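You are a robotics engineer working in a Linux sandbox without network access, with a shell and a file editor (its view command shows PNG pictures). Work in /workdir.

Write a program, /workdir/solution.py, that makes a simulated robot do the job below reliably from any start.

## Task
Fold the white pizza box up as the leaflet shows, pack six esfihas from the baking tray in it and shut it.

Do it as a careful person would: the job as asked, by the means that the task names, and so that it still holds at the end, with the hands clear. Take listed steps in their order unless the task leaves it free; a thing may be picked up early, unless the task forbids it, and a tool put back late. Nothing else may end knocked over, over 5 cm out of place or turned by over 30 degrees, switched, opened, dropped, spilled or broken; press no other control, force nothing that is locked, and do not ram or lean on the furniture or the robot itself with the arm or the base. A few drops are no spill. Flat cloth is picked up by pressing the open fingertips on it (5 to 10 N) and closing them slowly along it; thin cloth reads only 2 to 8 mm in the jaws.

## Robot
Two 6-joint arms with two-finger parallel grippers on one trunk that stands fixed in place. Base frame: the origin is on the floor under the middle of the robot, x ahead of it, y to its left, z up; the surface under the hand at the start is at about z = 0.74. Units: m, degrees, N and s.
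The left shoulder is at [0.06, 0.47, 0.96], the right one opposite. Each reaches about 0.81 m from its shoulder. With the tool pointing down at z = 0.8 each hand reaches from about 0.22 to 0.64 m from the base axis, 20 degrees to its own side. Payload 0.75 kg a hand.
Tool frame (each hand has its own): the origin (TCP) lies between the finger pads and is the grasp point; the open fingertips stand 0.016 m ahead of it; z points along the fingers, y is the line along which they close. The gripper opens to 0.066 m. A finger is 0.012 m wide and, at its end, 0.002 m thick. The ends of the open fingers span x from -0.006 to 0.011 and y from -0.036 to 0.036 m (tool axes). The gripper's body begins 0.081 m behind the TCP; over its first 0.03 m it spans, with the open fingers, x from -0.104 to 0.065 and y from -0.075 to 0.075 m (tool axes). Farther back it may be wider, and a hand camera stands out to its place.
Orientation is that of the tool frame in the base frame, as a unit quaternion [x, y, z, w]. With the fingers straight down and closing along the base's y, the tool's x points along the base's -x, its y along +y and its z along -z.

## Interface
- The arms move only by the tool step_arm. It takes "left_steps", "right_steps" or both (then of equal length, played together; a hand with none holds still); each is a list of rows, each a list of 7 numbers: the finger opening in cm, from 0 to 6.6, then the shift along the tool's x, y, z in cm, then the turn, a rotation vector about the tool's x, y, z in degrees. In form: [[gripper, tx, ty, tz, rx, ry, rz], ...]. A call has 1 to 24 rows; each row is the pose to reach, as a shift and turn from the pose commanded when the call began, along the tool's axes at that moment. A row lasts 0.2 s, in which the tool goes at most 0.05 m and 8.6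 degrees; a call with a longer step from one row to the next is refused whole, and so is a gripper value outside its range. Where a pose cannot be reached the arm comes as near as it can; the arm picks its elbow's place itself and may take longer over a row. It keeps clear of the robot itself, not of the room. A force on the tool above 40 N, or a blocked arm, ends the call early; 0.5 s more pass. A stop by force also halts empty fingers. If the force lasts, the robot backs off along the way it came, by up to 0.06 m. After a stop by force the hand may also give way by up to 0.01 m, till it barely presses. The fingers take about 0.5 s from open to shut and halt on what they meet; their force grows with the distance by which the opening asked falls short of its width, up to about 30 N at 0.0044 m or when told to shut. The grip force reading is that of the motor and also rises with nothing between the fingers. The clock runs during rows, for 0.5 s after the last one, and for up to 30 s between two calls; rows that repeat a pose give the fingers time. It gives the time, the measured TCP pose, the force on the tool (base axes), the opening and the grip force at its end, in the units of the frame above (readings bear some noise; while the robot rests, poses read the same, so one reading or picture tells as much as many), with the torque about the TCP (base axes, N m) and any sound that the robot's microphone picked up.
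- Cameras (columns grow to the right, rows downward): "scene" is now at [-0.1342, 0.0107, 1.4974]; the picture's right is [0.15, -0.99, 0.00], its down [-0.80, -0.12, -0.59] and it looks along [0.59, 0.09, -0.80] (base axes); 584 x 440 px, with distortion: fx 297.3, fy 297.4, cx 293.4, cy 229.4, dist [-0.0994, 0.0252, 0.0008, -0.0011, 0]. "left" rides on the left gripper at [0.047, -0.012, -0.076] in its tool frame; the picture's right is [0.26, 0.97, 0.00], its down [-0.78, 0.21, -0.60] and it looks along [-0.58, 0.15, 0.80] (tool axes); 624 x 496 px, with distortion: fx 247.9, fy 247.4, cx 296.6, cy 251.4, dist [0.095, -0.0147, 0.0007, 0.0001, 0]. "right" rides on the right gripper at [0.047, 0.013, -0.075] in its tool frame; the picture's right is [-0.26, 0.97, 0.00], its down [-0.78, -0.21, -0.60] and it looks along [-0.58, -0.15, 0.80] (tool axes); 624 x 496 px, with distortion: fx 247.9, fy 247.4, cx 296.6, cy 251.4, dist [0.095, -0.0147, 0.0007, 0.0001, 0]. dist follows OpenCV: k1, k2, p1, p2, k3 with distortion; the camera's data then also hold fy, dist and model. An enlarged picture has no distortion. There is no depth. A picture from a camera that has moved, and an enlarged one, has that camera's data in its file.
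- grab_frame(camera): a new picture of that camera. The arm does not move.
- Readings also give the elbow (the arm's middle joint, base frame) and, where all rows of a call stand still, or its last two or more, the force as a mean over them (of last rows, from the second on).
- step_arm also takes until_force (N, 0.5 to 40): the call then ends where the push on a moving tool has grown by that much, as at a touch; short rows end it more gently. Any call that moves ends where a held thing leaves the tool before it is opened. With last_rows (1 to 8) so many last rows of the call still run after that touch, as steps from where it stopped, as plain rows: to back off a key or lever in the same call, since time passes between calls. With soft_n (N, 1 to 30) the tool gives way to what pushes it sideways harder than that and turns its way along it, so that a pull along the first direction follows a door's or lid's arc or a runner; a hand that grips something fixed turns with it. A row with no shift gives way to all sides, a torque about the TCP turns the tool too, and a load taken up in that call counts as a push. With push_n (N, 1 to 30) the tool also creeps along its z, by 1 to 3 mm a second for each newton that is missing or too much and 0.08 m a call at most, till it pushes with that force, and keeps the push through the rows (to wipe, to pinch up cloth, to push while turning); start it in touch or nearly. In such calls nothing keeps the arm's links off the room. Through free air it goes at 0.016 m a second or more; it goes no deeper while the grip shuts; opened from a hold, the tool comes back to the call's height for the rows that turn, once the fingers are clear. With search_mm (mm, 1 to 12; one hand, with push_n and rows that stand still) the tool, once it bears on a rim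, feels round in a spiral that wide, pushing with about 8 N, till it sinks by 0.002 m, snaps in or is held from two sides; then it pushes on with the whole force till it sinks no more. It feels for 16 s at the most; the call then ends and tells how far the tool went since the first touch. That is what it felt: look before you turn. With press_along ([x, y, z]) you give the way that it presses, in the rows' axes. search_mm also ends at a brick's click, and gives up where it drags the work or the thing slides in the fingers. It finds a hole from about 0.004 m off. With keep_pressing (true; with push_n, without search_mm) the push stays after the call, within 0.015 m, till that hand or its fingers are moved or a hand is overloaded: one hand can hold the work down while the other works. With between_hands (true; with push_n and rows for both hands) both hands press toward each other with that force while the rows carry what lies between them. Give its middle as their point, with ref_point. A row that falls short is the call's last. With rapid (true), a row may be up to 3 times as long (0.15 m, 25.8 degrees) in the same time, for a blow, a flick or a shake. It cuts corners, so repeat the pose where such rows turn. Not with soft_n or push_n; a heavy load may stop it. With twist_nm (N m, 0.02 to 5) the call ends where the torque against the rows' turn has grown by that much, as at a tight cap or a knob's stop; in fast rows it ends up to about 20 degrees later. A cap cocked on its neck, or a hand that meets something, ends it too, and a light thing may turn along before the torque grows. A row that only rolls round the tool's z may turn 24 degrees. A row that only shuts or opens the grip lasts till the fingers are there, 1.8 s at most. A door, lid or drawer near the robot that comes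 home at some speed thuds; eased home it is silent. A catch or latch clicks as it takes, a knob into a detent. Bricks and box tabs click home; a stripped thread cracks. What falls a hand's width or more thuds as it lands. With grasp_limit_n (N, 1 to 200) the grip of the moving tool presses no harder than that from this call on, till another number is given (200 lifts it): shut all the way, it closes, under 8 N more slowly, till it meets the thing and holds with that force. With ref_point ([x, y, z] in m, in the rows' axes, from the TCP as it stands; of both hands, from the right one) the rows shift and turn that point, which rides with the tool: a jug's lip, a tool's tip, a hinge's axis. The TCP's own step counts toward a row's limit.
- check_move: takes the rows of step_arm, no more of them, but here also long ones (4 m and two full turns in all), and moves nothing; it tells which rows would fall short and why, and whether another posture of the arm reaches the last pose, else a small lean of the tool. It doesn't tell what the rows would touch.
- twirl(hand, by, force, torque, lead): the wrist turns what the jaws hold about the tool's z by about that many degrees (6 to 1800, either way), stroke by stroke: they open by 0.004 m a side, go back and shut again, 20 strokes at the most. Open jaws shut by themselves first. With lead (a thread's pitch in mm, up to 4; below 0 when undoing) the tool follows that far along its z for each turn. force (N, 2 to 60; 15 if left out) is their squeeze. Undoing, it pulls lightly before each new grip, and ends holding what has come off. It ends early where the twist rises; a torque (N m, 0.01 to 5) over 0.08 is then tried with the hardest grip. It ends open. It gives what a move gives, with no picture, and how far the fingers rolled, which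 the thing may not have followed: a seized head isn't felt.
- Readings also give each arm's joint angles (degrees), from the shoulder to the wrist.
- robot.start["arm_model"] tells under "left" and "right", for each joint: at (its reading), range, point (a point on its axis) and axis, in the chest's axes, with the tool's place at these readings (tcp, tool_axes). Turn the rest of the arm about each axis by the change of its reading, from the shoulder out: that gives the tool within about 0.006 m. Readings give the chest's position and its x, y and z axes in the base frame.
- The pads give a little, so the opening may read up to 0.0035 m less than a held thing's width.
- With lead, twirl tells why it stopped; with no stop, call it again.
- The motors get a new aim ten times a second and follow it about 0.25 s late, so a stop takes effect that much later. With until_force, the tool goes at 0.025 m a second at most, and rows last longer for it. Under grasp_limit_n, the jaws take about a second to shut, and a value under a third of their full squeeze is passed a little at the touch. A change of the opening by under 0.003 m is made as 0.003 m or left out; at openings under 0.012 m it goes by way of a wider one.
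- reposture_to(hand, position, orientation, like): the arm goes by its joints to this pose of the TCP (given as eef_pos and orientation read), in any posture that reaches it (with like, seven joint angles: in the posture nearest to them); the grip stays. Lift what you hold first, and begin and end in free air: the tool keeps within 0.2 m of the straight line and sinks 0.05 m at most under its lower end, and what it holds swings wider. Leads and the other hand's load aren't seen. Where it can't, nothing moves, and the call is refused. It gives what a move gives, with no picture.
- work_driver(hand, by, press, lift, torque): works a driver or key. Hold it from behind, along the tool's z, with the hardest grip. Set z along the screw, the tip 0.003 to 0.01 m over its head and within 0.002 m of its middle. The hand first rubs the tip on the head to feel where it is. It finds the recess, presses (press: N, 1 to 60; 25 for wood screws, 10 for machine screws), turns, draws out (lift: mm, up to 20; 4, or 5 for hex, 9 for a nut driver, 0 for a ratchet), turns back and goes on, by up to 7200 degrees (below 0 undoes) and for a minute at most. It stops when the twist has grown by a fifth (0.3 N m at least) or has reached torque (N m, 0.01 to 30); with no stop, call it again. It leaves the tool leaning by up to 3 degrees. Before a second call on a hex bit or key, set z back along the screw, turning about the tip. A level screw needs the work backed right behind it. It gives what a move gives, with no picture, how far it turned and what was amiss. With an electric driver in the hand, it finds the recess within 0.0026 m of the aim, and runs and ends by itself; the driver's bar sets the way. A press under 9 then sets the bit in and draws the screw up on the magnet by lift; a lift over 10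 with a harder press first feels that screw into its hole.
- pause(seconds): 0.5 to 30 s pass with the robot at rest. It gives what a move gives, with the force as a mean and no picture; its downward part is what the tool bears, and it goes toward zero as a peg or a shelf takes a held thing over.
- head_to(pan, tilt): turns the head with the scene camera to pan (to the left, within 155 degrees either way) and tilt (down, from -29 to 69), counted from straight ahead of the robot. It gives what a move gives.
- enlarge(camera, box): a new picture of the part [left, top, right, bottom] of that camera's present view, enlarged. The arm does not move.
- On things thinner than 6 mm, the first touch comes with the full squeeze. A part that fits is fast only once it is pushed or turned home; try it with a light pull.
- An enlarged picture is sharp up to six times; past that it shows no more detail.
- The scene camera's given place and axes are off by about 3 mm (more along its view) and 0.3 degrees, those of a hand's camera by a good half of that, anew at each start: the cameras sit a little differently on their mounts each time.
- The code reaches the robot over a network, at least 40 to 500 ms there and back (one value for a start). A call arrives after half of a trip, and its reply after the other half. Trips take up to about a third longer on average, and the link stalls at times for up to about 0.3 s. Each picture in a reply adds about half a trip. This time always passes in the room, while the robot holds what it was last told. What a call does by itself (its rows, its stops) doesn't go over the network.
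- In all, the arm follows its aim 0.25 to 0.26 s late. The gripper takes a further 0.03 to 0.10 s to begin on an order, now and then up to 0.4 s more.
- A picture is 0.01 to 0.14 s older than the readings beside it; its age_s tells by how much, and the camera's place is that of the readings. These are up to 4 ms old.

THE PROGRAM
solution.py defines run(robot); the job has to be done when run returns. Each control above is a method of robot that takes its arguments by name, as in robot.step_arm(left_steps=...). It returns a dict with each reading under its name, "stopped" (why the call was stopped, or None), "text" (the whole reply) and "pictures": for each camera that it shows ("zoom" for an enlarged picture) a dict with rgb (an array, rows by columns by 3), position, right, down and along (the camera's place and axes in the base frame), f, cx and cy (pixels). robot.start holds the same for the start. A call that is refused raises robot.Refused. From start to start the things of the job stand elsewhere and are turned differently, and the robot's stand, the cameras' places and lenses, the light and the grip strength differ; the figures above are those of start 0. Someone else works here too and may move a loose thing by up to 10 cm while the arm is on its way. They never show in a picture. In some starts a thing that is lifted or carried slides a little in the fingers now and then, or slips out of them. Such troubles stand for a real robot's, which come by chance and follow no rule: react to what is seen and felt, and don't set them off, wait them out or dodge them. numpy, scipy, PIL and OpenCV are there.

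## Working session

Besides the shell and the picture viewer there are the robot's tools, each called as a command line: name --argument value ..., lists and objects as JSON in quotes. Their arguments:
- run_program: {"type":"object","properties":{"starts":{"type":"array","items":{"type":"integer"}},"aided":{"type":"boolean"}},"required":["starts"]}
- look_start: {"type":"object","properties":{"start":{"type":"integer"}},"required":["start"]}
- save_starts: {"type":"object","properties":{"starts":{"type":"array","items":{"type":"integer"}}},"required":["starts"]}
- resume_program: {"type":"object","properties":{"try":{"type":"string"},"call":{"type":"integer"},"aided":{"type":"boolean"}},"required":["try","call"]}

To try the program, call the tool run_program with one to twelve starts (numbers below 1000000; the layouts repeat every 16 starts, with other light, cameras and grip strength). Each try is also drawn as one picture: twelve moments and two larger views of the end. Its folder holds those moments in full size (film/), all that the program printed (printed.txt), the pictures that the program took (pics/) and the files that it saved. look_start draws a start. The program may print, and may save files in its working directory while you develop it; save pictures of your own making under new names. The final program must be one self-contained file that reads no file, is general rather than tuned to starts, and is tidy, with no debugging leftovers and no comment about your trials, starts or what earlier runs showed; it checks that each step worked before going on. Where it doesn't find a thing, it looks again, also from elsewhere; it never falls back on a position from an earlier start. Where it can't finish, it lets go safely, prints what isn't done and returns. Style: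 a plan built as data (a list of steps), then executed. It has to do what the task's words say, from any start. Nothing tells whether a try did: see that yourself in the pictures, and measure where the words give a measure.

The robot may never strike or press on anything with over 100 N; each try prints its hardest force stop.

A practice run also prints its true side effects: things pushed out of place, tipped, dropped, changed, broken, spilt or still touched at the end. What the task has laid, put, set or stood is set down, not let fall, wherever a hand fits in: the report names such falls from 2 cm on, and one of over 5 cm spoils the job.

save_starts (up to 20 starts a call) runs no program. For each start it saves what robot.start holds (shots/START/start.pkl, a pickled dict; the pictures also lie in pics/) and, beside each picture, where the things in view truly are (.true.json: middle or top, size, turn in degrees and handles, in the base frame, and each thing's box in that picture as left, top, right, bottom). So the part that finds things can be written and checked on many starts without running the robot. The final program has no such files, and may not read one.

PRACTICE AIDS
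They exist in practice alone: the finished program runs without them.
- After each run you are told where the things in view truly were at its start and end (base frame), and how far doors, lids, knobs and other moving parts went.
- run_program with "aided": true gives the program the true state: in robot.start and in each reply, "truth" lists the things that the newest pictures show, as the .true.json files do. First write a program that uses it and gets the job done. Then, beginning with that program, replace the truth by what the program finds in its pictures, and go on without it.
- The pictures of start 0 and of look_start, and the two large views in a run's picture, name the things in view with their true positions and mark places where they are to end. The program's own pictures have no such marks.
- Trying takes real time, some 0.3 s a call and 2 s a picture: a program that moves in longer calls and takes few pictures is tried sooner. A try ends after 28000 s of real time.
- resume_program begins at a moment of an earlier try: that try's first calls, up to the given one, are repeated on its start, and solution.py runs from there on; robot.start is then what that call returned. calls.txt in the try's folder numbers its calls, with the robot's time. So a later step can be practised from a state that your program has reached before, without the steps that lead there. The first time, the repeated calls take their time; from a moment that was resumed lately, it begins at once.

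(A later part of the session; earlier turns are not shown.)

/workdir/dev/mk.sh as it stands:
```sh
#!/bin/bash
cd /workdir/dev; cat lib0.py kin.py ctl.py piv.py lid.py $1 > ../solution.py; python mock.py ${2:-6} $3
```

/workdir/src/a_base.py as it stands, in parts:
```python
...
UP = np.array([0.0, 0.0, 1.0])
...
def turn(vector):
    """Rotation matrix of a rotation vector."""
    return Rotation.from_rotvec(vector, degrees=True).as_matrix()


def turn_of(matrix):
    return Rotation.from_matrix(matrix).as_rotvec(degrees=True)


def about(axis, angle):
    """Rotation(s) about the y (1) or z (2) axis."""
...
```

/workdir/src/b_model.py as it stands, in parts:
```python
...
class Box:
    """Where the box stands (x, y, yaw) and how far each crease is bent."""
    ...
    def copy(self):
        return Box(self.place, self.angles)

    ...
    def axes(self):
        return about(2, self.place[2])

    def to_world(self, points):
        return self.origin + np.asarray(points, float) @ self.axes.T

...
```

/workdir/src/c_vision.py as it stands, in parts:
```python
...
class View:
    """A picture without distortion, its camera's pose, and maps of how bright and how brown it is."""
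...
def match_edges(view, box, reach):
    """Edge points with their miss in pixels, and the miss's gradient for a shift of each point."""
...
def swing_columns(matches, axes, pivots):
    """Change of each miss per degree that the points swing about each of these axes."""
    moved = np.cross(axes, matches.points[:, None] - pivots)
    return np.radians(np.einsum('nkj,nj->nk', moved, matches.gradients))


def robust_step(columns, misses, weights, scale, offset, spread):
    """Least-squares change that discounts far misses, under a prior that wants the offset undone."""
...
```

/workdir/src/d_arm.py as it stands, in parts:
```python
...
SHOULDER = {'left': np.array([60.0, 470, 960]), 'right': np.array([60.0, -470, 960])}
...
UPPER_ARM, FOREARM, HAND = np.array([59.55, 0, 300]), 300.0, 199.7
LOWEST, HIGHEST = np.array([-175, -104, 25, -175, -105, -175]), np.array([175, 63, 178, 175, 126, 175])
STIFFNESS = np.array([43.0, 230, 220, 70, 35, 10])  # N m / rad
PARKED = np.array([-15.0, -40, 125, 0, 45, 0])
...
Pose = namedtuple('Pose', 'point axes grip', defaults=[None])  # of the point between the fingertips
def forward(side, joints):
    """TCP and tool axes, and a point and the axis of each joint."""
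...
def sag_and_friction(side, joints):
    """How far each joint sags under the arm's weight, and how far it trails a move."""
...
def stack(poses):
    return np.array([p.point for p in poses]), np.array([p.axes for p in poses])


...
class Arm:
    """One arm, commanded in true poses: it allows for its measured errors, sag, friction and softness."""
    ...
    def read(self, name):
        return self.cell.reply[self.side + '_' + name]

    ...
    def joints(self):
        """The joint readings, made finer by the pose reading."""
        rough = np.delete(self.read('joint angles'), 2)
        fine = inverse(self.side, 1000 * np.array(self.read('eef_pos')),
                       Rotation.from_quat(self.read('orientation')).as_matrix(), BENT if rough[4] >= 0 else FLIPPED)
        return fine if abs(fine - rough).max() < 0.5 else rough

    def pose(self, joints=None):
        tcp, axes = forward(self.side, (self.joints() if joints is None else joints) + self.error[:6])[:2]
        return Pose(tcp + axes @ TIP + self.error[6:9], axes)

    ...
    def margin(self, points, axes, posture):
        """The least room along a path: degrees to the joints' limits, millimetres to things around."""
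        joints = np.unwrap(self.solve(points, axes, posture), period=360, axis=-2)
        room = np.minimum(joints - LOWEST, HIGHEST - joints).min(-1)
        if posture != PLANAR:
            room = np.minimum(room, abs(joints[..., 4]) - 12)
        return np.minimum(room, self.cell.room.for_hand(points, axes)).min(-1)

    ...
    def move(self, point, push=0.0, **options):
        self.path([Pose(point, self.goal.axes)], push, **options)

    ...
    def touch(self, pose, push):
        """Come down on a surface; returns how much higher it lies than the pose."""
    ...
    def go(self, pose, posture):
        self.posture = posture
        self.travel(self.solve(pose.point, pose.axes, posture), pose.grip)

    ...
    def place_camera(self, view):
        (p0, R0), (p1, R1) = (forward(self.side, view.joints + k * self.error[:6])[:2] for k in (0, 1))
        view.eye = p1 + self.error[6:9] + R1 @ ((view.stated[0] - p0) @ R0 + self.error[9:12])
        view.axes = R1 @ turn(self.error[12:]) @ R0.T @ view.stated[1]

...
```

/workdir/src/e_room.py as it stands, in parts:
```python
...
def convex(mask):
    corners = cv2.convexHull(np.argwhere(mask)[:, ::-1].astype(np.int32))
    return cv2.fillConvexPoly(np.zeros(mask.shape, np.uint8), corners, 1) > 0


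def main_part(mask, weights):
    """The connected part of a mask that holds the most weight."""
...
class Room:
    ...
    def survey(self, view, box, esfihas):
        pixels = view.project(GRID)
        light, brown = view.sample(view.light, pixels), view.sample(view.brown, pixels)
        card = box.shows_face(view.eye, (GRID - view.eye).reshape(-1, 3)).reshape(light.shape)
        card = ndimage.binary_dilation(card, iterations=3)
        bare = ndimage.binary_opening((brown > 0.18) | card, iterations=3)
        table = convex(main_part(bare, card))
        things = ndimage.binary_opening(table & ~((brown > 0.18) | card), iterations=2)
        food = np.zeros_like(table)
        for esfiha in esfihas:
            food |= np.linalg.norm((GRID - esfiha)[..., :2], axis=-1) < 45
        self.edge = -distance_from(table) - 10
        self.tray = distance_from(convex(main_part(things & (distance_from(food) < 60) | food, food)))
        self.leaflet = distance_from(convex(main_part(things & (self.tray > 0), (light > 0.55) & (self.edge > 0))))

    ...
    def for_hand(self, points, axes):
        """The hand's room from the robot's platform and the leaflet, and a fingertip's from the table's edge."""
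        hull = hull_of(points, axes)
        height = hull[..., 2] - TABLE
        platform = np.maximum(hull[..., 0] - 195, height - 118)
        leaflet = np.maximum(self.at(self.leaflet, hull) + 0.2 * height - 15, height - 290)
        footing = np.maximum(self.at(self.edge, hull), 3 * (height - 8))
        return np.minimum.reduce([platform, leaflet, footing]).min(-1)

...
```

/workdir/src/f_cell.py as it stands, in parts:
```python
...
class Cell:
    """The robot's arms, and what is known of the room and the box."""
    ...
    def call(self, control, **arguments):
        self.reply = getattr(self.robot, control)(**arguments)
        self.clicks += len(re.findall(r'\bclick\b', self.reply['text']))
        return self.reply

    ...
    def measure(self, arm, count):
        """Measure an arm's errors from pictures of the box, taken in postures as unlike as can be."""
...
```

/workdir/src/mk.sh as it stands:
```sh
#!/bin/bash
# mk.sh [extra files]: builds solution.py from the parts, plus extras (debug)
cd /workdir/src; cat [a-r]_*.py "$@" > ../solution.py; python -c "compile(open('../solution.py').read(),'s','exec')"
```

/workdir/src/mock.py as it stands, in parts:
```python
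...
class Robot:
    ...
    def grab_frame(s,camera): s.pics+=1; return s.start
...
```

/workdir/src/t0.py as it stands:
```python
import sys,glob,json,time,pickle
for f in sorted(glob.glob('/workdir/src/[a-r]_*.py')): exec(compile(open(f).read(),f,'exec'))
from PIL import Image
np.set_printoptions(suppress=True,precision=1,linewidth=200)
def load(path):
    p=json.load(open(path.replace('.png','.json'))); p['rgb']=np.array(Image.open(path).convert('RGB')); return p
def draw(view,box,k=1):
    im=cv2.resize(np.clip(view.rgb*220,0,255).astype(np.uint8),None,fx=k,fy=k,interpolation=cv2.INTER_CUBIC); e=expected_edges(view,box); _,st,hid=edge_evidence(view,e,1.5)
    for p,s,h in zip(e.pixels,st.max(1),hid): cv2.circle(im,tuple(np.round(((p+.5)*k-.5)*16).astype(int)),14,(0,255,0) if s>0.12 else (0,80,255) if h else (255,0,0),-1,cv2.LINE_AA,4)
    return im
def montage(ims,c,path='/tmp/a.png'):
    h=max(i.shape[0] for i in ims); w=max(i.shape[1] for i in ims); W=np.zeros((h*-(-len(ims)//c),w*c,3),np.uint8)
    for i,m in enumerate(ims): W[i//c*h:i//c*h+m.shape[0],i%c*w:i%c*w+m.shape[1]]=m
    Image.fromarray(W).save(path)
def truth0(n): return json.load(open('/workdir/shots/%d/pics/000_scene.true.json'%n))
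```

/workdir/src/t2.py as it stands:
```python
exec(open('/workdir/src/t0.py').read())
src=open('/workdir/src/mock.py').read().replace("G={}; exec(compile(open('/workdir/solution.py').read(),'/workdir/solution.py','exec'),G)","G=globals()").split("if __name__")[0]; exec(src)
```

View /tmp/a.png

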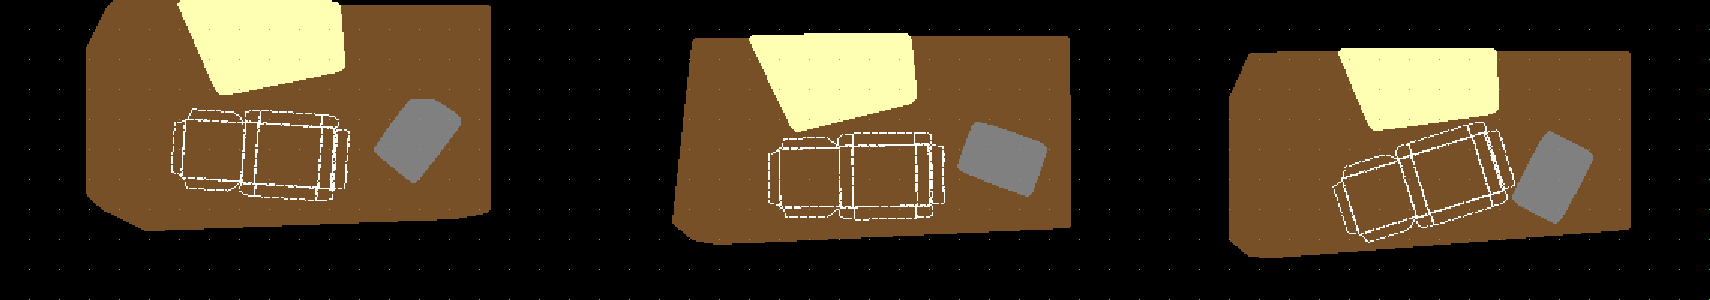

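```bash
cd /workdir/src; cat > t3.py <<'E'
exec(open('/workdir/src/t2.py').read())
from scipy.optimize import least_squares
np.set_printoptions(precision=2)
def free(v,box):
    import copy; w=copy.copy(v); I=None
    for reach in (5,3,2,2):
        m=match_edges(w,box,reach); C=-np.c_[m.gradients,swing_columns(m,np.eye(3),w.eye)]
        x=robust_step(C,m.misses,m.weights,.25*reach,np.zeros(6),np.array([10,10,10,3,3,3.])); w.eye=w.eye+x[:3]; w.axes=turn(x[3:])@w.axes
    W=m.weights/(1+(m.misses/.5)**2)**2
    return w,(C.T*W)@C,np.median(abs(m.misses[m.weights>.5])),len(m.misses)
def load_(q,side):
    s=sag_and_friction(side,q)[0]; return s
def study(path,side,n):
    rec,place,el,er,room=pickle.load(open(path,'rb')); c=Cell(Robot(n)); arm=getattr(c,side); arm.error=el if side=='left' else er; box=Box(place); D=[]
    for s,p,q in rec:
        if s!=side: continue
        v=View(p); v.joints=q; arm.place_camera(v); w,I,med,k=free(v,box); D.append((v,w,np.linalg.cholesky(I+1e-6*np.eye(6)).T))
    def pred(x,v,tip=False):
        q=v.joints; g=load_(q,side); qq=q+x[:6]+g*np.array([0,x[15],x[16],x[17],x[18],0]); p0,R0=forward(side,q)[:2]; p1,R1=forward(side,qq)[:2]; T=turn([x[19],x[20],0]); S=SHOULDER[side]
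        return S+T@(p1+R1@((v.stated[0]-p0)@R0+x[9:12])-S)+x[6:9],T@R1@turn(x[12:15])@R0.T@v.stated[1]
    sp=np.array([2,1.5,1.5,3,3,3,8,8,4,2,2,2,.3,.3,.3,2,2,2,2,.5,.5])
    for name,mask in (('base',[1]*15+[0]*6),('flex',[1]*19+[0]*2),('tilt',[1]*15+[0]*4+[1]*2),('all',[1]*21)):
        def res(x,sub):
            o=[]
            for v,w,L in sub: e,A=pred(x*mask,v); o.append(L@np.r_[e-w.eye,turn_of(A@w.axes.T)]/2)
            return np.concatenate(o+[x/sp])
        def err(x,d):
            v,w,L=d; e,A=pred(x*mask,v); X=w.eye+w.axes@[0,-40,150]; return e+A@[0,-40,150]-X
        x=least_squares(res,np.zeros(21),args=(D,)).x
        E=np.array([err(x,d) for d in D]); LO=np.array([err(least_squares(res,x,args=(D[:i]+D[i+1:],),max_nfev=2).x,D[i]) for i in range(len(D))])
        print(name,x*mask,'\n   rms',np.sqrt((E**2).mean(0)),'loo',np.sqrt((LO**2).mean(0)),'cost',round((res(x,D)**2).sum()))
        if name=='base':
            for d,e in zip(D,E): print('     ',d[0].joints.round(),e)
if __name__=='__main__': study('/workdir/runs/079_start5/cal.pkl','left',5)
E
python t3.py
```

```text
base [-0.51 -0.08  0.36  2.31 -0.46  1.56  4.67  3.22  2.12 -1.44 -1.79  4.08  0.03 -0.11  0.    0.    0.    0.    0.    0.    0.  ] 
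   rms [1.31 1.06 1.07] loo [1.43 1.39 1.1 ] cost 292
      [ 16.  19. 103.  -9.  39.  22.] [ 3.22 -0.94 -2.78]
      [ -22.   54.   40. -159.  -94. -113.] [1.85 1.06 0.29]
      [  56.   51.   45.  166. -100.  -36.] [ 0.98 -1.44  0.39]
      [ -54.    6.  140. -122.  -47.   47.] [ 1.56 -0.43 -0.68]
      [ 70.  57.  45. -33. 103. 128.] [ 1.46 -1.27  0.35]
      [ -31.   50.   60.   15.  106. -154.] [0.43 0.4  0.42]
      [  -7.   -8.  139.  162.  -29. -146.] [0.51 0.97 0.19]
      [  38.   48.   49. -170.  -96.   36.] [-0.25 -0.61  0.95]
      [ 76.  19. 119. 120. -47. -63.] [ 1.03 -1.11 -0.78]
      [ -2.  29.  86. 164. -84. 149.] [ 0.4   2.07 -0.2 ]
      [  39.   50.   48.   10.   98. -144.] [-0.23  0.12  1.58]
      [ 46.  -9. 161. -98.  28. 133.] [ 0.8   1.21 -0.84]
      [  -1.   19.  104. -160.  -71. -133.] [-0.5  -1.14 -1.47]
      [ -53.    6.  140.   58.   48. -134.] [ 1.38 -0.24 -0.64]
flex [-0.49 -1.17  0.4   2.32 -0.47  1.56  6.05  3.01 -3.06 -2.05 -1.48  1.17  0.07  0.05  0.01  0.38  1.1  -0.3  -0.63  0.    0.  ] 
   rms [1.12 0.87 0.95] loo [1.2  1.11 0.97] cost 169
tilt [-0.5   0.38  0.19  2.31 -0.46  1.58  2.21  3.63 -0.29 -2.69 -1.63  3.18  0.08  0.19 -0.    0.   -0.   -0.   -0.   -0.11 -0.63] 
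   rms [1.07 0.97 0.89] loo [1.17 1.25 0.94] cost 200
all [-0.48 -0.31  0.18  2.3  -0.46  1.58  3.16  3.77 -2.17 -2.72 -1.79  2.88  0.04  0.21  0.02  0.25  0.89  0.87  0.27 -0.18 -0.7 ] 
   rms [0.93 0.78 0.83] loo [1.06 0.97 0.93] cost 94
```

```bash
cd /workdir/src; python - <<'P'
s=open('e_room.py').read()
a=s.index("        table = convex(main_part(bare, card))"); b=s.index("        things =")
s=s[:a]+'''        bare, table = main_part(bare, card), np.zeros_like(bare)
        (x0, x1), (y0, y1) = (
            (int(np.percentile(part.argmax(0), 40)), len(part) - int(np.percentile(part[::-1].argmax(0), 40)))
            for part in (bare[:, bare.sum(0) > 30], bare.T[:, bare.sum(1) > 60]))
        table[x0:x1, y0:y1] = True
'''+s[b:]
s=s.replace("        platform = np.maximum(hull[..., 0] - 195, height - 118)\n","        platform = np.minimum(np.maximum(hull[..., 0] - 195, height - 118),\n                              np.hypot(hull[..., 0] - 60, abs(hull[..., 1]) - 470) - 125)\n")
s=s.replace("robot's platform and the leaflet","robot's platform and bases and the leaflet")
open('e_room.py','w').write(s)
P
sed -i 's/np.array(\[175, 63, 178, 175, 126, 175\])/np.array([175, 63, 165, 175, 120, 175])/' d_arm.py
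cat > x_cal.py <<'E'

import pickle,time
np.set_printoptions(suppress=True,precision=2,linewidth=200)
def run(robot):
    t=time.time(); cell=Cell(robot); rec=[]; first=[]; touches=[]
    def view(self):
        p=self.cell.robot.grab_frame(camera=self.side)['pictures'][self.side]; first.append((self.side,p,self.joints()))
        self.cell.call('pause',seconds=0.7)
        p=self.cell.robot.grab_frame(camera=self.side)['pictures'][self.side]; v=View(p); v.joints=self.joints(); self.place_camera(v); rec.append((self.side,p,v.joints)); return v
    Arm.view=view
    cell.survey(); print('box',cell.box.place,cell.tray,time.time()-t); arm=cell.left
    try: cell.measure(arm,16)
    except Retry as e: print('RETRY',e)
    print(arm.error,time.time()-t)
    for (u,v),az,tilt in (((0,0),0,0),((0,0),-90,0),((0,250),0,0),((0,250),90,0),((0,250),180,40),((0,0),90,40),((0,0),-90,40),((0,250),-90,40),((0,250),90,40)):
        P=Pose(cell.box.to_world([u,v,3]),about(2,az)@about(1,180-tilt),40); H=P._replace(point=P.point+50*UP)
        m,post=max((arm.margin(*stack([P,H]),k),k) for k in (1,-1))
        if m<2: continue
        arm.go(H,post); arm.view(); h=arm.touch(P,2); a=arm.joints(); arm.move(arm.goal.point,10); print(u,v,az,tilt,post,round(h+1,1),round(arm.pose().point[2]-743,1)); touches.append((a,arm.joints())); arm.move(H.point)
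    pickle.dump((rec,cell.box.place,cell.left.error,cell.right.error,cell.room.__dict__),open('cal.pkl','wb')); pickle.dump((first,cell.box.place,cell.left.error,cell.right.error,cell.room.__dict__),open('first.pkl','wb')); pickle.dump(touches,open('touch.pkl','wb'))
E
./mk.sh x_cal.py && python mock.py 6 2>&1 | tail -3
```

```text
0 250 -90 40 1 -9.1 -24.6
0 250 90 40 1 -9.7 -26.0
calls 117
```

run_program --starts '[5,6]'

```text
start 5: the program ran to its end; ended at 231 s after 176 calls; force stops 0; side effects: none; picture: runs/080_start5/film.png
truly, at the start (base frame, m): white pizza box middle [0.481, 0.239, 0.741], turned -4.0 degrees; esfiha middle [0.495, -0.109, 0.753], turned -127.0 degrees; white pizza box inside top [0.481, 0.241, 0.743], turned -4.0 degrees; esfiha middle [0.576, -0.273, 0.753], turned 123.0 degrees; esfiha middle [0.511, -0.224, 0.753], turned 23.0 degrees; esfiha middle [0.446, -0.175, 0.753], turned -77.0 degrees; esfiha middle [0.56, -0.159, 0.753], turned -27.0 degrees; esfiha middle [0.626, -0.208, 0.753], turned 73.0 degrees; white pizza box left front ear middle [0.35, 0.117, 0.741], turned to 0.0 degrees (shut 90.0, open 0.0); baking tray middle [0.536, -0.191, 0.744], turned -127.0 degrees; white pizza box wall top middle [0.471, 0.086, 0.741], turned to 0.0 degrees (shut 90.0, open 0.0); white pizza box inner wall middle [0.469, 0.062, 0.741], turned to 0.0 degrees (shut 90.0, open 0.0); white pizza box front wall middle [0.473, 0.111, 0.741], turned to -0.0 degrees (shut 90.0, open 0.0); white pizza box left side middle [0.358, 0.247, 0.741], turned to 0.0 degrees (shut 90.0, open 0.0); white pizza box right front ear middle [0.595, 0.101, 0.741], turned to 0.0 degrees (shut 90.0, open 0.0); white pizza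 box left back ear middle [0.366, 0.374, 0.741], turned to 0.0 degrees (shut 90.0, open 0.0)
truly, at the end (base frame, m): white pizza box middle [0.489, 0.239, 0.742], turned -3.0 degrees; esfiha middle [0.495, -0.109, 0.753], turned -127.0 degrees; white pizza box inside top [0.49, 0.241, 0.743], turned -3.0 degrees; esfiha middle [0.576, -0.273, 0.753], turned 123.0 degrees; esfiha middle [0.511, -0.224, 0.753], turned 23.0 degrees; esfiha middle [0.446, -0.175, 0.753], turned -77.0 degrees; esfiha middle [0.56, -0.159, 0.753], turned -27.0 degrees; esfiha middle [0.626, -0.208, 0.753], turned 73.0 degrees; white pizza box lid middle [0.505, 0.49, 0.741], turned to 0.0 degrees (shut 90.0, open 0.0); white pizza box left lid wing middle [0.391, 0.5, 0.742], turned to 0.0 degrees (shut 90.0, open 0.0); white pizza box back wall middle [0.497, 0.367, 0.742], turned to -0.0 degrees (shut 90.0, open 0.0); white pizza box right lid wing middle [0.618, 0.486, 0.742], turned to 0.0 degrees (shut 90.0, open 0.0); white pizza box lid flap middle [0.512, 0.608, 0.742], turned to 0.0 degrees (shut 90.0, open 0.0); white pizza box left back ear middle [0.375, 0.374, 0.742], turned to 0.0 degrees (shut 90.0, open 0.0); white pizza box right back ear middle [0.62, 0.359, 0.742], turned to 0.0 degrees (shut 90.0, open 0.0); white pizza box left side middle [0.367, 0.247, 0.742], turned to 0.0 degrees (shut 90.0, open 0.0)
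truly, parts that move: white pizza box left front ear turns from 90 (shut) to 0 (open) degrees: 0 at the start, 0 to 0 on the way, 0 at the end; white pizza box wall top turns from 90 (shut) to 0 (open) degrees: 0 at the start, 0 to 0 on the way, -0 at the end; white pizza box inner wall turns from 90 (shut) to 0 (open) degrees: 0 at the start, 0 to 0 on the way, -0 at the end; white pizza box front wall turns from 90 (shut) to 0 (open) degrees: -0 at the start, -0 to -0 on the way, 0 at the end; white pizza box left side turns from 90 (shut) to 0 (open) degrees: 0 at the start, 0 to 0 on the way, 0 at the end; white pizza box right front ear turns from 90 (shut) to 0 (open) degrees: 0 at the start, 0 to 0 on the way, 0 at the end; white pizza box left back ear turns from 90 (shut) to 0 (open) degrees: 0 at the start, 0 to 0 on the way, 0 at the end; white pizza box left lid wing turns from 90 (shut) to 0 (open) degrees: 0 at the start, 0 to 0 on the way, 0 at the end
box [482.6  239.77  -3.92] [ 522. -177.  754.] 4.275463581085205
[-0.61  0.17  0.05  2.29 -0.48  1.51  3.07  0.69  1.91 -1.15 -1.75  2.8   0.02 -0.13  0.02] 84.37553668022156
0 0 0 0 1 2.5 2.5
0 0 -90 0 1 2.5 2.4
0 250 0 0 1 2.4 2.5
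0 250 90 0 1 2.6 2.7
0 0 -90 40 1 5.6 5.6
0 250 -90 40 1 5.4 5.8
0 250 90 40 1 5.6 5.8

start 6: the program crashed; ended at 111 s after 67 calls; force stops 0; side effects: none; picture: runs/080_start6/film.png
truly, at the start (base frame, m): white pizza box middle [0.413, 0.142, 0.741], turned 1.0 degrees; esfiha middle [0.474, -0.345, 0.753], turned 1.0 degrees; white pizza box inside top [0.412, 0.144, 0.743], turned 1.0 degrees; esfiha middle [0.397, -0.318, 0.753], turned 51.0 degrees; esfiha middle [0.502, -0.268, 0.753], turned -99.0 degrees; esfiha middle [0.452, -0.163, 0.753], turned -149.0 degrees; esfiha middle [0.424, -0.24, 0.753], turned -49.0 degrees; esfiha middle [0.529, -0.19, 0.753], turned 161.0 degrees; white pizza box front wall middle [0.415, 0.014, 0.741], turned to -0.0 degrees (shut 90.0, open 0.0); white pizza box left front ear middle [0.292, 0.01, 0.741], turned to 0.0 degrees (shut 90.0, open 0.0); white pizza box wall top middle [0.416, -0.011, 0.741], turned to 0.0 degrees (shut 90.0, open 0.0); white pizza box inner wall middle [0.416, -0.035, 0.741], turned to 0.0 degrees (shut 90.0, open 0.0); white pizza box left side middle [0.289, 0.14, 0.741], turned to 0.0 degrees (shut 90.0, open 0.0); white pizza box right front ear middle [0.538, 0.014, 0.741], turned to 0.0 degrees (shut 90.0, open 0.0); white pizza box right side middle [0.536, 0.145, 0.741], turned to 0.0 degrees (shut 90.0, open 0.0); baking tray middle [0.463, -0.254, 0.744], turned 161.0 degrees
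truly, at the end (base frame, m): white pizza box middle [0.413, 0.142, 0.741], turned 1.0 degrees; esfiha middle [0.474, -0.345, 0.753], turned 1.0 degrees; white pizza box inside top [0.412, 0.144, 0.743], turned 1.0 degrees; esfiha middle [0.397, -0.318, 0.753], turned 51.0 degrees; esfiha middle [0.502, -0.268, 0.753], turned -99.0 degrees; esfiha middle [0.452, -0.163, 0.753], turned -149.0 degrees; esfiha middle [0.424, -0.24, 0.753], turned -49.0 degrees; esfiha middle [0.529, -0.19, 0.753], turned 161.0 degrees; white pizza box left lid wing middle [0.294, 0.394, 0.741], turned to 0.0 degrees (shut 90.0, open 0.0); white pizza box lid middle [0.408, 0.393, 0.741], turned to 0.0 degrees (shut 90.0, open 0.0); white pizza box left back ear middle [0.287, 0.267, 0.741], turned to 0.0 degrees (shut 90.0, open 0.0); white pizza box lid flap middle [0.405, 0.512, 0.741], turned to 0.0 degrees (shut 90.0, open 0.0); white pizza box back wall middle [0.41, 0.27, 0.741], turned to -0.0 degrees (shut 90.0, open 0.0); white pizza box right lid wing middle [0.521, 0.399, 0.741], turned to 0.0 degrees (shut 90.0, open 0.0)
truly, parts that move: white pizza box front wall turns from 90 (shut) to 0 (open) degrees: -0 at the start, -0 to -0 on the way, -0 at the end; white pizza box left front ear turns from 90 (shut) to 0 (open) degrees: 0 at the start, 0 to 0 on the way, 0 at the end; white pizza box wall top turns from 90 (shut) to 0 (open) degrees: 0 at the start, 0 to 0 on the way, 0 at the end; white pizza box inner wall turns from 90 (shut) to 0 (open) degrees: 0 at the start, 0 to 0 on the way, 0 at the end; white pizza box left side turns from 90 (shut) to 0 (open) degrees: 0 at the start, 0 to 0 on the way, 0 at the end; white pizza box right front ear turns from 90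 (shut) to 0 (open) degrees: 0 at the start, 0 to 0 on the way, 0 at the end; white pizza box right side turns from 90 (shut) to 0 (open) degrees: 0 at the start, 0 to 0 on the way, 0 at the end; white pizza box lid flap turns from 90 (shut) to 0 (open) degrees: 0 at the start, 0 to 0 on the way, 0 at the end
box [414.33 151.7    1.23] [ 469.5 -243.   754. ] 4.478311061859131
RETRY out of reach
[ 0.37  0.53 -0.2  -2.02  1.38  4.18  6.62  9.35  1.03 -1.76 -1.58  3.76 -0.12  0.04 -0.  ] 69.56329560279846
Traceback (most recent call last):
  File "solution.py", line 971, in run
    arm.go(H,post); arm.view(); h=arm.touch(P,2); a=arm.joints(); arm.move(arm.goal.point,10); print(u,v,az,tilt,post,round(h+1,1),round(arm.pose().point[2]-743,1)); touches.append((a,arm.joints())); arm.move(H.point)
    ~~~~~~^^^^^^^^
  File "solution.py", line 697, in go
    self.travel(self.solve(pose.point, pose.axes, posture), pose.grip)
    ~~~~~~~~~~~^^^^^^^^^^^^^^^^^^^^^^^^^^^^^^^^^^^^^^^^^^^^^^^^^^^^^^^
  File "solution.py", line 691, in travel
    self.swing_to(start)
    ~~~~~~~~~~~~~^^^^^^^
  File "solution.py", line 666, in swing_to
    self.send([joints - sag_and_friction(self.side, joints)[0]], [self.grip if grip is None else grip])
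    ~~~~~~~~~^^^^^^^^^^^^^^^^^^^^^^^^^^^^^^^^^^^^^^^^^^^^^^^^^^^^^^^^^^^^^^^^^^^^^^^^^^^^^^^^^^^^^^^^^^
  File "solution.py", line 601, in send
    raise Retry(stop)
<run_path>.Retry: out of reach
```

```bash
cd /workdir/src; python - <<'P'
__name__='x'
exec(open('t3.py').read())
for n in (5,6):
    d=sorted(glob.glob('/workdir/runs/*_start%d'%n))[-1]
    A=pickle.load(open(d+'/first.pkl','rb'))[0]; B=pickle.load(open(d+'/cal.pkl','rb'))[0]
    print([np.round(np.linalg.norm(np.array(a[1]['position'])-b[1]['position'])*1000,1).item() for a,b in zip(A,B)])
    study(d+'/cal.pkl','left',n)
P
```

```text
[0.3, 0.2, 0.3, 0.6, 0.6, 0.2, 0.3, 0.5, 0.3, 0.2, 0.2, 0.5, 0.9, 0.2, 0.4, 0.2, 0.3, 0.7, 0.1, 0.3, 0.4, 0.3, 0.2]
base [-0.6   0.19  0.26  2.29 -0.36  1.54  4.11  2.4   3.06 -1.93 -1.36  2.47  0.15  0.05  0.02  0.    0.    0.    0.    0.    0.  ] 
   rms [2.47 1.5  0.68] loo [2.68 1.64 0.7 ] cost 949
      [  7.  19. 102.  11.  40. -30.] [ 0.96 -0.3  -0.18]
      [ 70.  59.  41. -34. 106. 127.] [ 0.62 -1.7   0.92]
      [  57.   53.   41.  167. -102.  -36.] [ 0.81 -2.89  0.23]
      [ -22.   51.   45. -159.  -92. -115.] [0.92 1.62 0.07]
      [ -53.    6.  140. -121.  -47.   46.] [0.14 0.88 0.86]
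      [  45.   -8.  161. -100.   27.  134.] [0.17 0.86 0.77]
      [  34.   37.   71. -164.  -80.   57.] [-0.4  -0.73  0.02]
      [ -37.   -8.  161.  102.   24. -138.] [ 0.16 -0.09  1.01]
      [ 59.   8. 140. 119. -48. -47.] [ 0.48  0.75 -0.26]
      [-22.  52.  44.  21.  93.  65.] [-0.06  1.54  0.21]
      [ -2.  30.  85. 164. -84. 149.] [0.84 1.77 0.19]
      [  38.   49.   49.   10.   97. -144.] [-0.87 -0.57  1.47]
      [ -42.   36.   87.   26.   87. -144.] [-0.24  0.33  1.55]
      [  -1.   19.  104. -160.  -71. -133.] [-0.62 -0.56 -0.5 ]
      [  -1.   -3.  133. -156.  -41.   98.] [-0.3  -0.41 -0.86]
      [ -5.  -8. 142. 153. -24.  43.] [0.3  1.59 0.82]
      [29. 36. 86. -2. 58. 27.] [-4.1  -3.31 -0.33]
      [ 30.  36.  86.  -2.  58. -62.] [ 1.85 -0.36 -0.39]
      [-2. 29. 97. -2. 53. -4.] [-0.72  0.71  0.16]
      [-2. 29. 98. -2. 52. 86.] [ 2.29  1.36 -0.51]
      [  13.   34.  100.   53.   50. -118.] [ 2.83 -2.65 -0.27]
      [ -19.   38.   92.   38.   70. -132.] [ 6.49 -0.31  0.33]
      [ 16.  37.  95. -45.  67. 128.] [7.7  2.34 0.39]
flex [-0.59 -0.98  1.08  2.31 -0.39  1.49  5.31  2.4   0.08 -2.39 -0.96  1.49  0.22  0.09 -0.    0.58 -0.83  0.26 -0.19  0.    0.  ] 
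   rms [2.27 1.49 0.67] loo [2.53 1.71 0.73] cost 744
tilt [-0.57  0.65  0.11  2.29 -0.36  1.5   2.8   3.32  1.7  -2.68 -1.13  1.41  0.2   0.24  0.01  0.   -0.    0.   -0.   -0.2  -0.43] 
   rms [2.38 1.44 0.6 ] loo [2.56 1.57 0.67] cost 855
all [-0.56 -0.55  1.02  2.29 -0.39  1.45  4.75  3.52  1.04 -2.55 -1.01  1.85  0.2   0.17  0.    0.57 -1.    0.95  0.29 -0.24 -0.28] 
   rms [2.24 1.5  0.77] loo [2.47 1.69 0.82] cost 655Traceback (most recent call last):
  File "<stdin>", line 5, in <module>
FileNotFoundError: [Errno 2] No such file or directory: '/workdir/runs/080_start6/first.pkl'
```

```bash
cd /workdir/src; cat > t3.py <<'E'
exec(open('/workdir/src/t2.py').read())
from scipy.optimize import least_squares
np.set_printoptions(precision=2)
def free(v,box):
    import copy; w=copy.copy(v); I=None
    for reach in (5,3,2,2):
        m=match_edges(w,box,reach); C=-np.c_[m.gradients,swing_columns(m,np.eye(3),w.eye)]
        x=robust_step(C,m.misses,m.weights,.25*reach,np.zeros(6),np.array([10,10,10,3,3,3.])); w.eye=w.eye+x[:3]; w.axes=turn(x[3:])@w.axes
    W=m.weights/(1+(m.misses/.5)**2)**2
    return w,(C.T*W)@C,np.median(abs(m.misses[m.weights>.5])),len(m.misses)
def study(path,side,n,N=99):
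    rec,place,el,er,room=pickle.load(open(path,'rb')); c=Cell(Robot(n)); arm=getattr(c,side); arm.error=el if side=='left' else er; box=Box(place); D=[]; prev=PARKED
    for s,p,q in rec[:N]:
        if s!=side: continue
        v=View(p); v.joints=q; v.dir=np.sign(q-prev); v.g=sag_and_friction(side,q)[0]; prev=q; arm.place_camera(v); w,I,med,k=free(v,box); D.append((v,w,np.linalg.cholesky(I+1e-6*np.eye(6)).T))
    def pred(x,v,tip=False):
        q=v.joints; g=v.g; qq=q+x[:6]+g*np.array([0,x[15],x[16],x[17],x[18],0])+x[21:27]*v.dir+x[27:33]*np.tanh(g*30); p0,R0=forward(side,q)[:2]; p1,R1=forward(side,qq)[:2]; T=turn([x[19],x[20],0]); S=SHOULDER[side]
        return S+T@(p1+R1@((v.stated[0]-p0)@R0+x[9:12])-S)+x[6:9],T@R1@turn(x[12:15])@R0.T@v.stated[1]
    sp=np.array([2,1.5,1.5,3,3,3,8,8,4,2,2,2,.3,.3,.3,2,2,2,2,.5,.5]+[.5]*12)
    for name,idx in (('base',[]),('waistplay',[21]),('play',[21,24,25,26]),('play+sign',[21,24,25,26,30,31]),('wp+flex',[21,15,16,17,18]),('wp+tilt',[21,19,20]),('all',range(15,33))):
        mask=np.zeros(33); mask[:15]=1; mask[list(idx)]=1
        def res(x,sub):
            o=[]
            for v,w,L in sub: e,A=pred(x*mask,v); o.append(L@np.r_[e-w.eye,turn_of(A@w.axes.T)]/2)
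            return np.concatenate(o+[x/sp])
        def err(x,d):
            v,w,L=d; e,A=pred(x*mask,v); X=w.eye+w.axes@[0,-40,150]; return e+A@[0,-40,150]-X
        x=least_squares(res,np.zeros(33),args=(D,)).x
        E=np.array([err(x,d) for d in D])
        print(name,x[:15],x[list(idx)],'\n   rms',np.sqrt((E**2).mean(0)),'cost',round((res(x,D)**2).sum()))
if __name__=='__main__': study('/workdir/runs/080_start5/cal.pkl','left',5,16); study('/workdir/runs/080_start5/first.pkl','left',5,16)
E
python t3.py; tail -8 ../runs/080_start6/calls.txt; python - <<'P'
import json,glob
f=sorted(glob.glob('/workdir/runs/080_start6/pics/*left.json'))[-1]; print(f,json.load(open(f)))
P
```

```text
base [-0.5  -0.05  0.35  2.28 -0.42  1.65  4.52  3.04  2.06 -1.38 -2.    4.   -0.04 -0.1   0.03] [] 
   rms [1.11 1.22 0.86] cost 331
waistplay [-0.5  -0.04  0.33  2.28 -0.42  1.65  4.48  3.04  2.06 -1.4  -2.02  3.92 -0.04 -0.1   0.03] [-0.02] 
   rms [1.1  1.22 0.84] cost 330
play [-0.49 -0.04  0.33  2.27 -0.42  1.64  4.48  3.01  1.97 -1.46 -2.    3.79 -0.02 -0.08  0.02] [-0.01  0.03  0.02 -0.01] 
   rms [1.1  1.2  0.83] cost 322
play+sign [-0.51 -0.17  0.39  2.31 -0.42  1.6   4.77  3.11  0.83 -1.43 -1.97  3.5   0.03 -0.09  0.03] [-0.    0.01 -0.03  0.04  0.04 -0.13] 
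   rms [1.13 1.19 1.02] cost 269
wp+flex [-0.51 -1.19  0.71  2.32 -0.44  1.56  5.95  2.96 -2.55 -1.98 -1.31  1.62  0.09  0.02 -0.  ] [ 0.    0.46  0.35 -0.25 -0.45] 
   rms [0.93 1.14 0.87] cost 205
wp+tilt [-0.48  0.47  0.17  2.29 -0.42  1.61  2.18  3.72 -0.66 -2.62 -1.66  2.88  0.05  0.18  0.01] [-0.01 -0.14 -0.68] 
   rms [0.98 1.12 0.94] cost 207
all [-0.53  0.05  0.2   2.35 -0.44  1.49  3.19  3.78 -1.63 -2.37 -1.56  3.44  0.09  0.11  0.01] [ 0.09  0.55  0.09  1.1  -0.23 -0.73 -0.01  0.04  0.   -0.04 -0.    0.01 -0.    0.01  0.02  0.13 -0.19  0.  ] 
   rms [1.08 1.06 1.14] cost 87
base [-0.54 -0.01  0.26  2.27 -0.43  1.63  4.13  2.71  2.67 -1.52 -1.82  4.26 -0.01 -0.1   0.03] [] 
   rms [1.09 1.25 0.79] cost 346
waistplay [-0.54  0.02  0.24  2.27 -0.43  1.62  4.06  2.72  2.67 -1.54 -1.84  4.14 -0.   -0.09  0.03] [-0.02] 
   rms [1.08 1.24 0.76] cost 344
play [-0.54  0.01  0.24  2.27 -0.43  1.62  4.06  2.71  2.55 -1.59 -1.79  4.09  0.01 -0.08  0.03] [-0.02  0.02  0.   -0.05] 
   rms [1.08 1.23 0.78] cost 339
play+sign [-0.55 -0.13  0.31  2.3  -0.43  1.57  4.4   2.83  1.38 -1.54 -1.76  3.83  0.06 -0.1   0.01] [-0.01 -0.01 -0.05  0.01  0.05 -0.14] 
   rms [1.12 1.18 0.98] cost 276
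wp+flex [-0.56 -1.22  0.51  2.32 -0.46  1.52  5.76  2.6  -2.76 -2.09 -1.1   1.51  0.13  0.03  0.01] [-0.01  0.43  0.76 -0.15 -0.61] 
   rms [0.94 1.09 0.83] cost 189
wp+tilt [-0.52  0.47  0.1   2.29 -0.44  1.6   1.76  3.21 -0.07 -2.78 -1.45  3.23  0.09  0.19  0.01] [-0.02 -0.09 -0.66] 
   rms [1.03 1.14 0.89] cost 229
all [-0.56 -0.12  0.06  2.36 -0.43  1.47  3.3   3.44 -2.16 -2.45 -1.27  3.17  0.14  0.11  0.01] [ 0.12  0.99  0.52  1.02 -0.17 -0.68 -0.02  0.03  0.02 -0.05 -0.02 -0.02 -0.   -0.01  0.01  0.07 -0.22  0.  ] 
   rms [1.09 0.97 1.15] cost 90
60 99.3 s grab_frame
61 103.9 s reposture_to
62 104.8 s step_arm
63 105.2 s grab_frame
64 106.7 s pause
65 106.9 s grab_frame
66 109.7 s step_arm
67 110.7 s step_arm
/workdir/runs/080_start6/pics/081_left.json {'position': [0.2003, 0.3866, 0.931], 'right': [-0.6703, 0.7394, -0.0645], 'down': [0.391, 0.4255, 0.8161], 'along': [0.6309, 0.5218, -0.5742], 'f': 247.9, 'cx': 296.6, 'cy': 251.4, 'fy': 247.4, 'dist': [0.095, -0.0147, 0.0007, 0.0001, 0], 'model': 'radial', 'age_s': 0.116}
```

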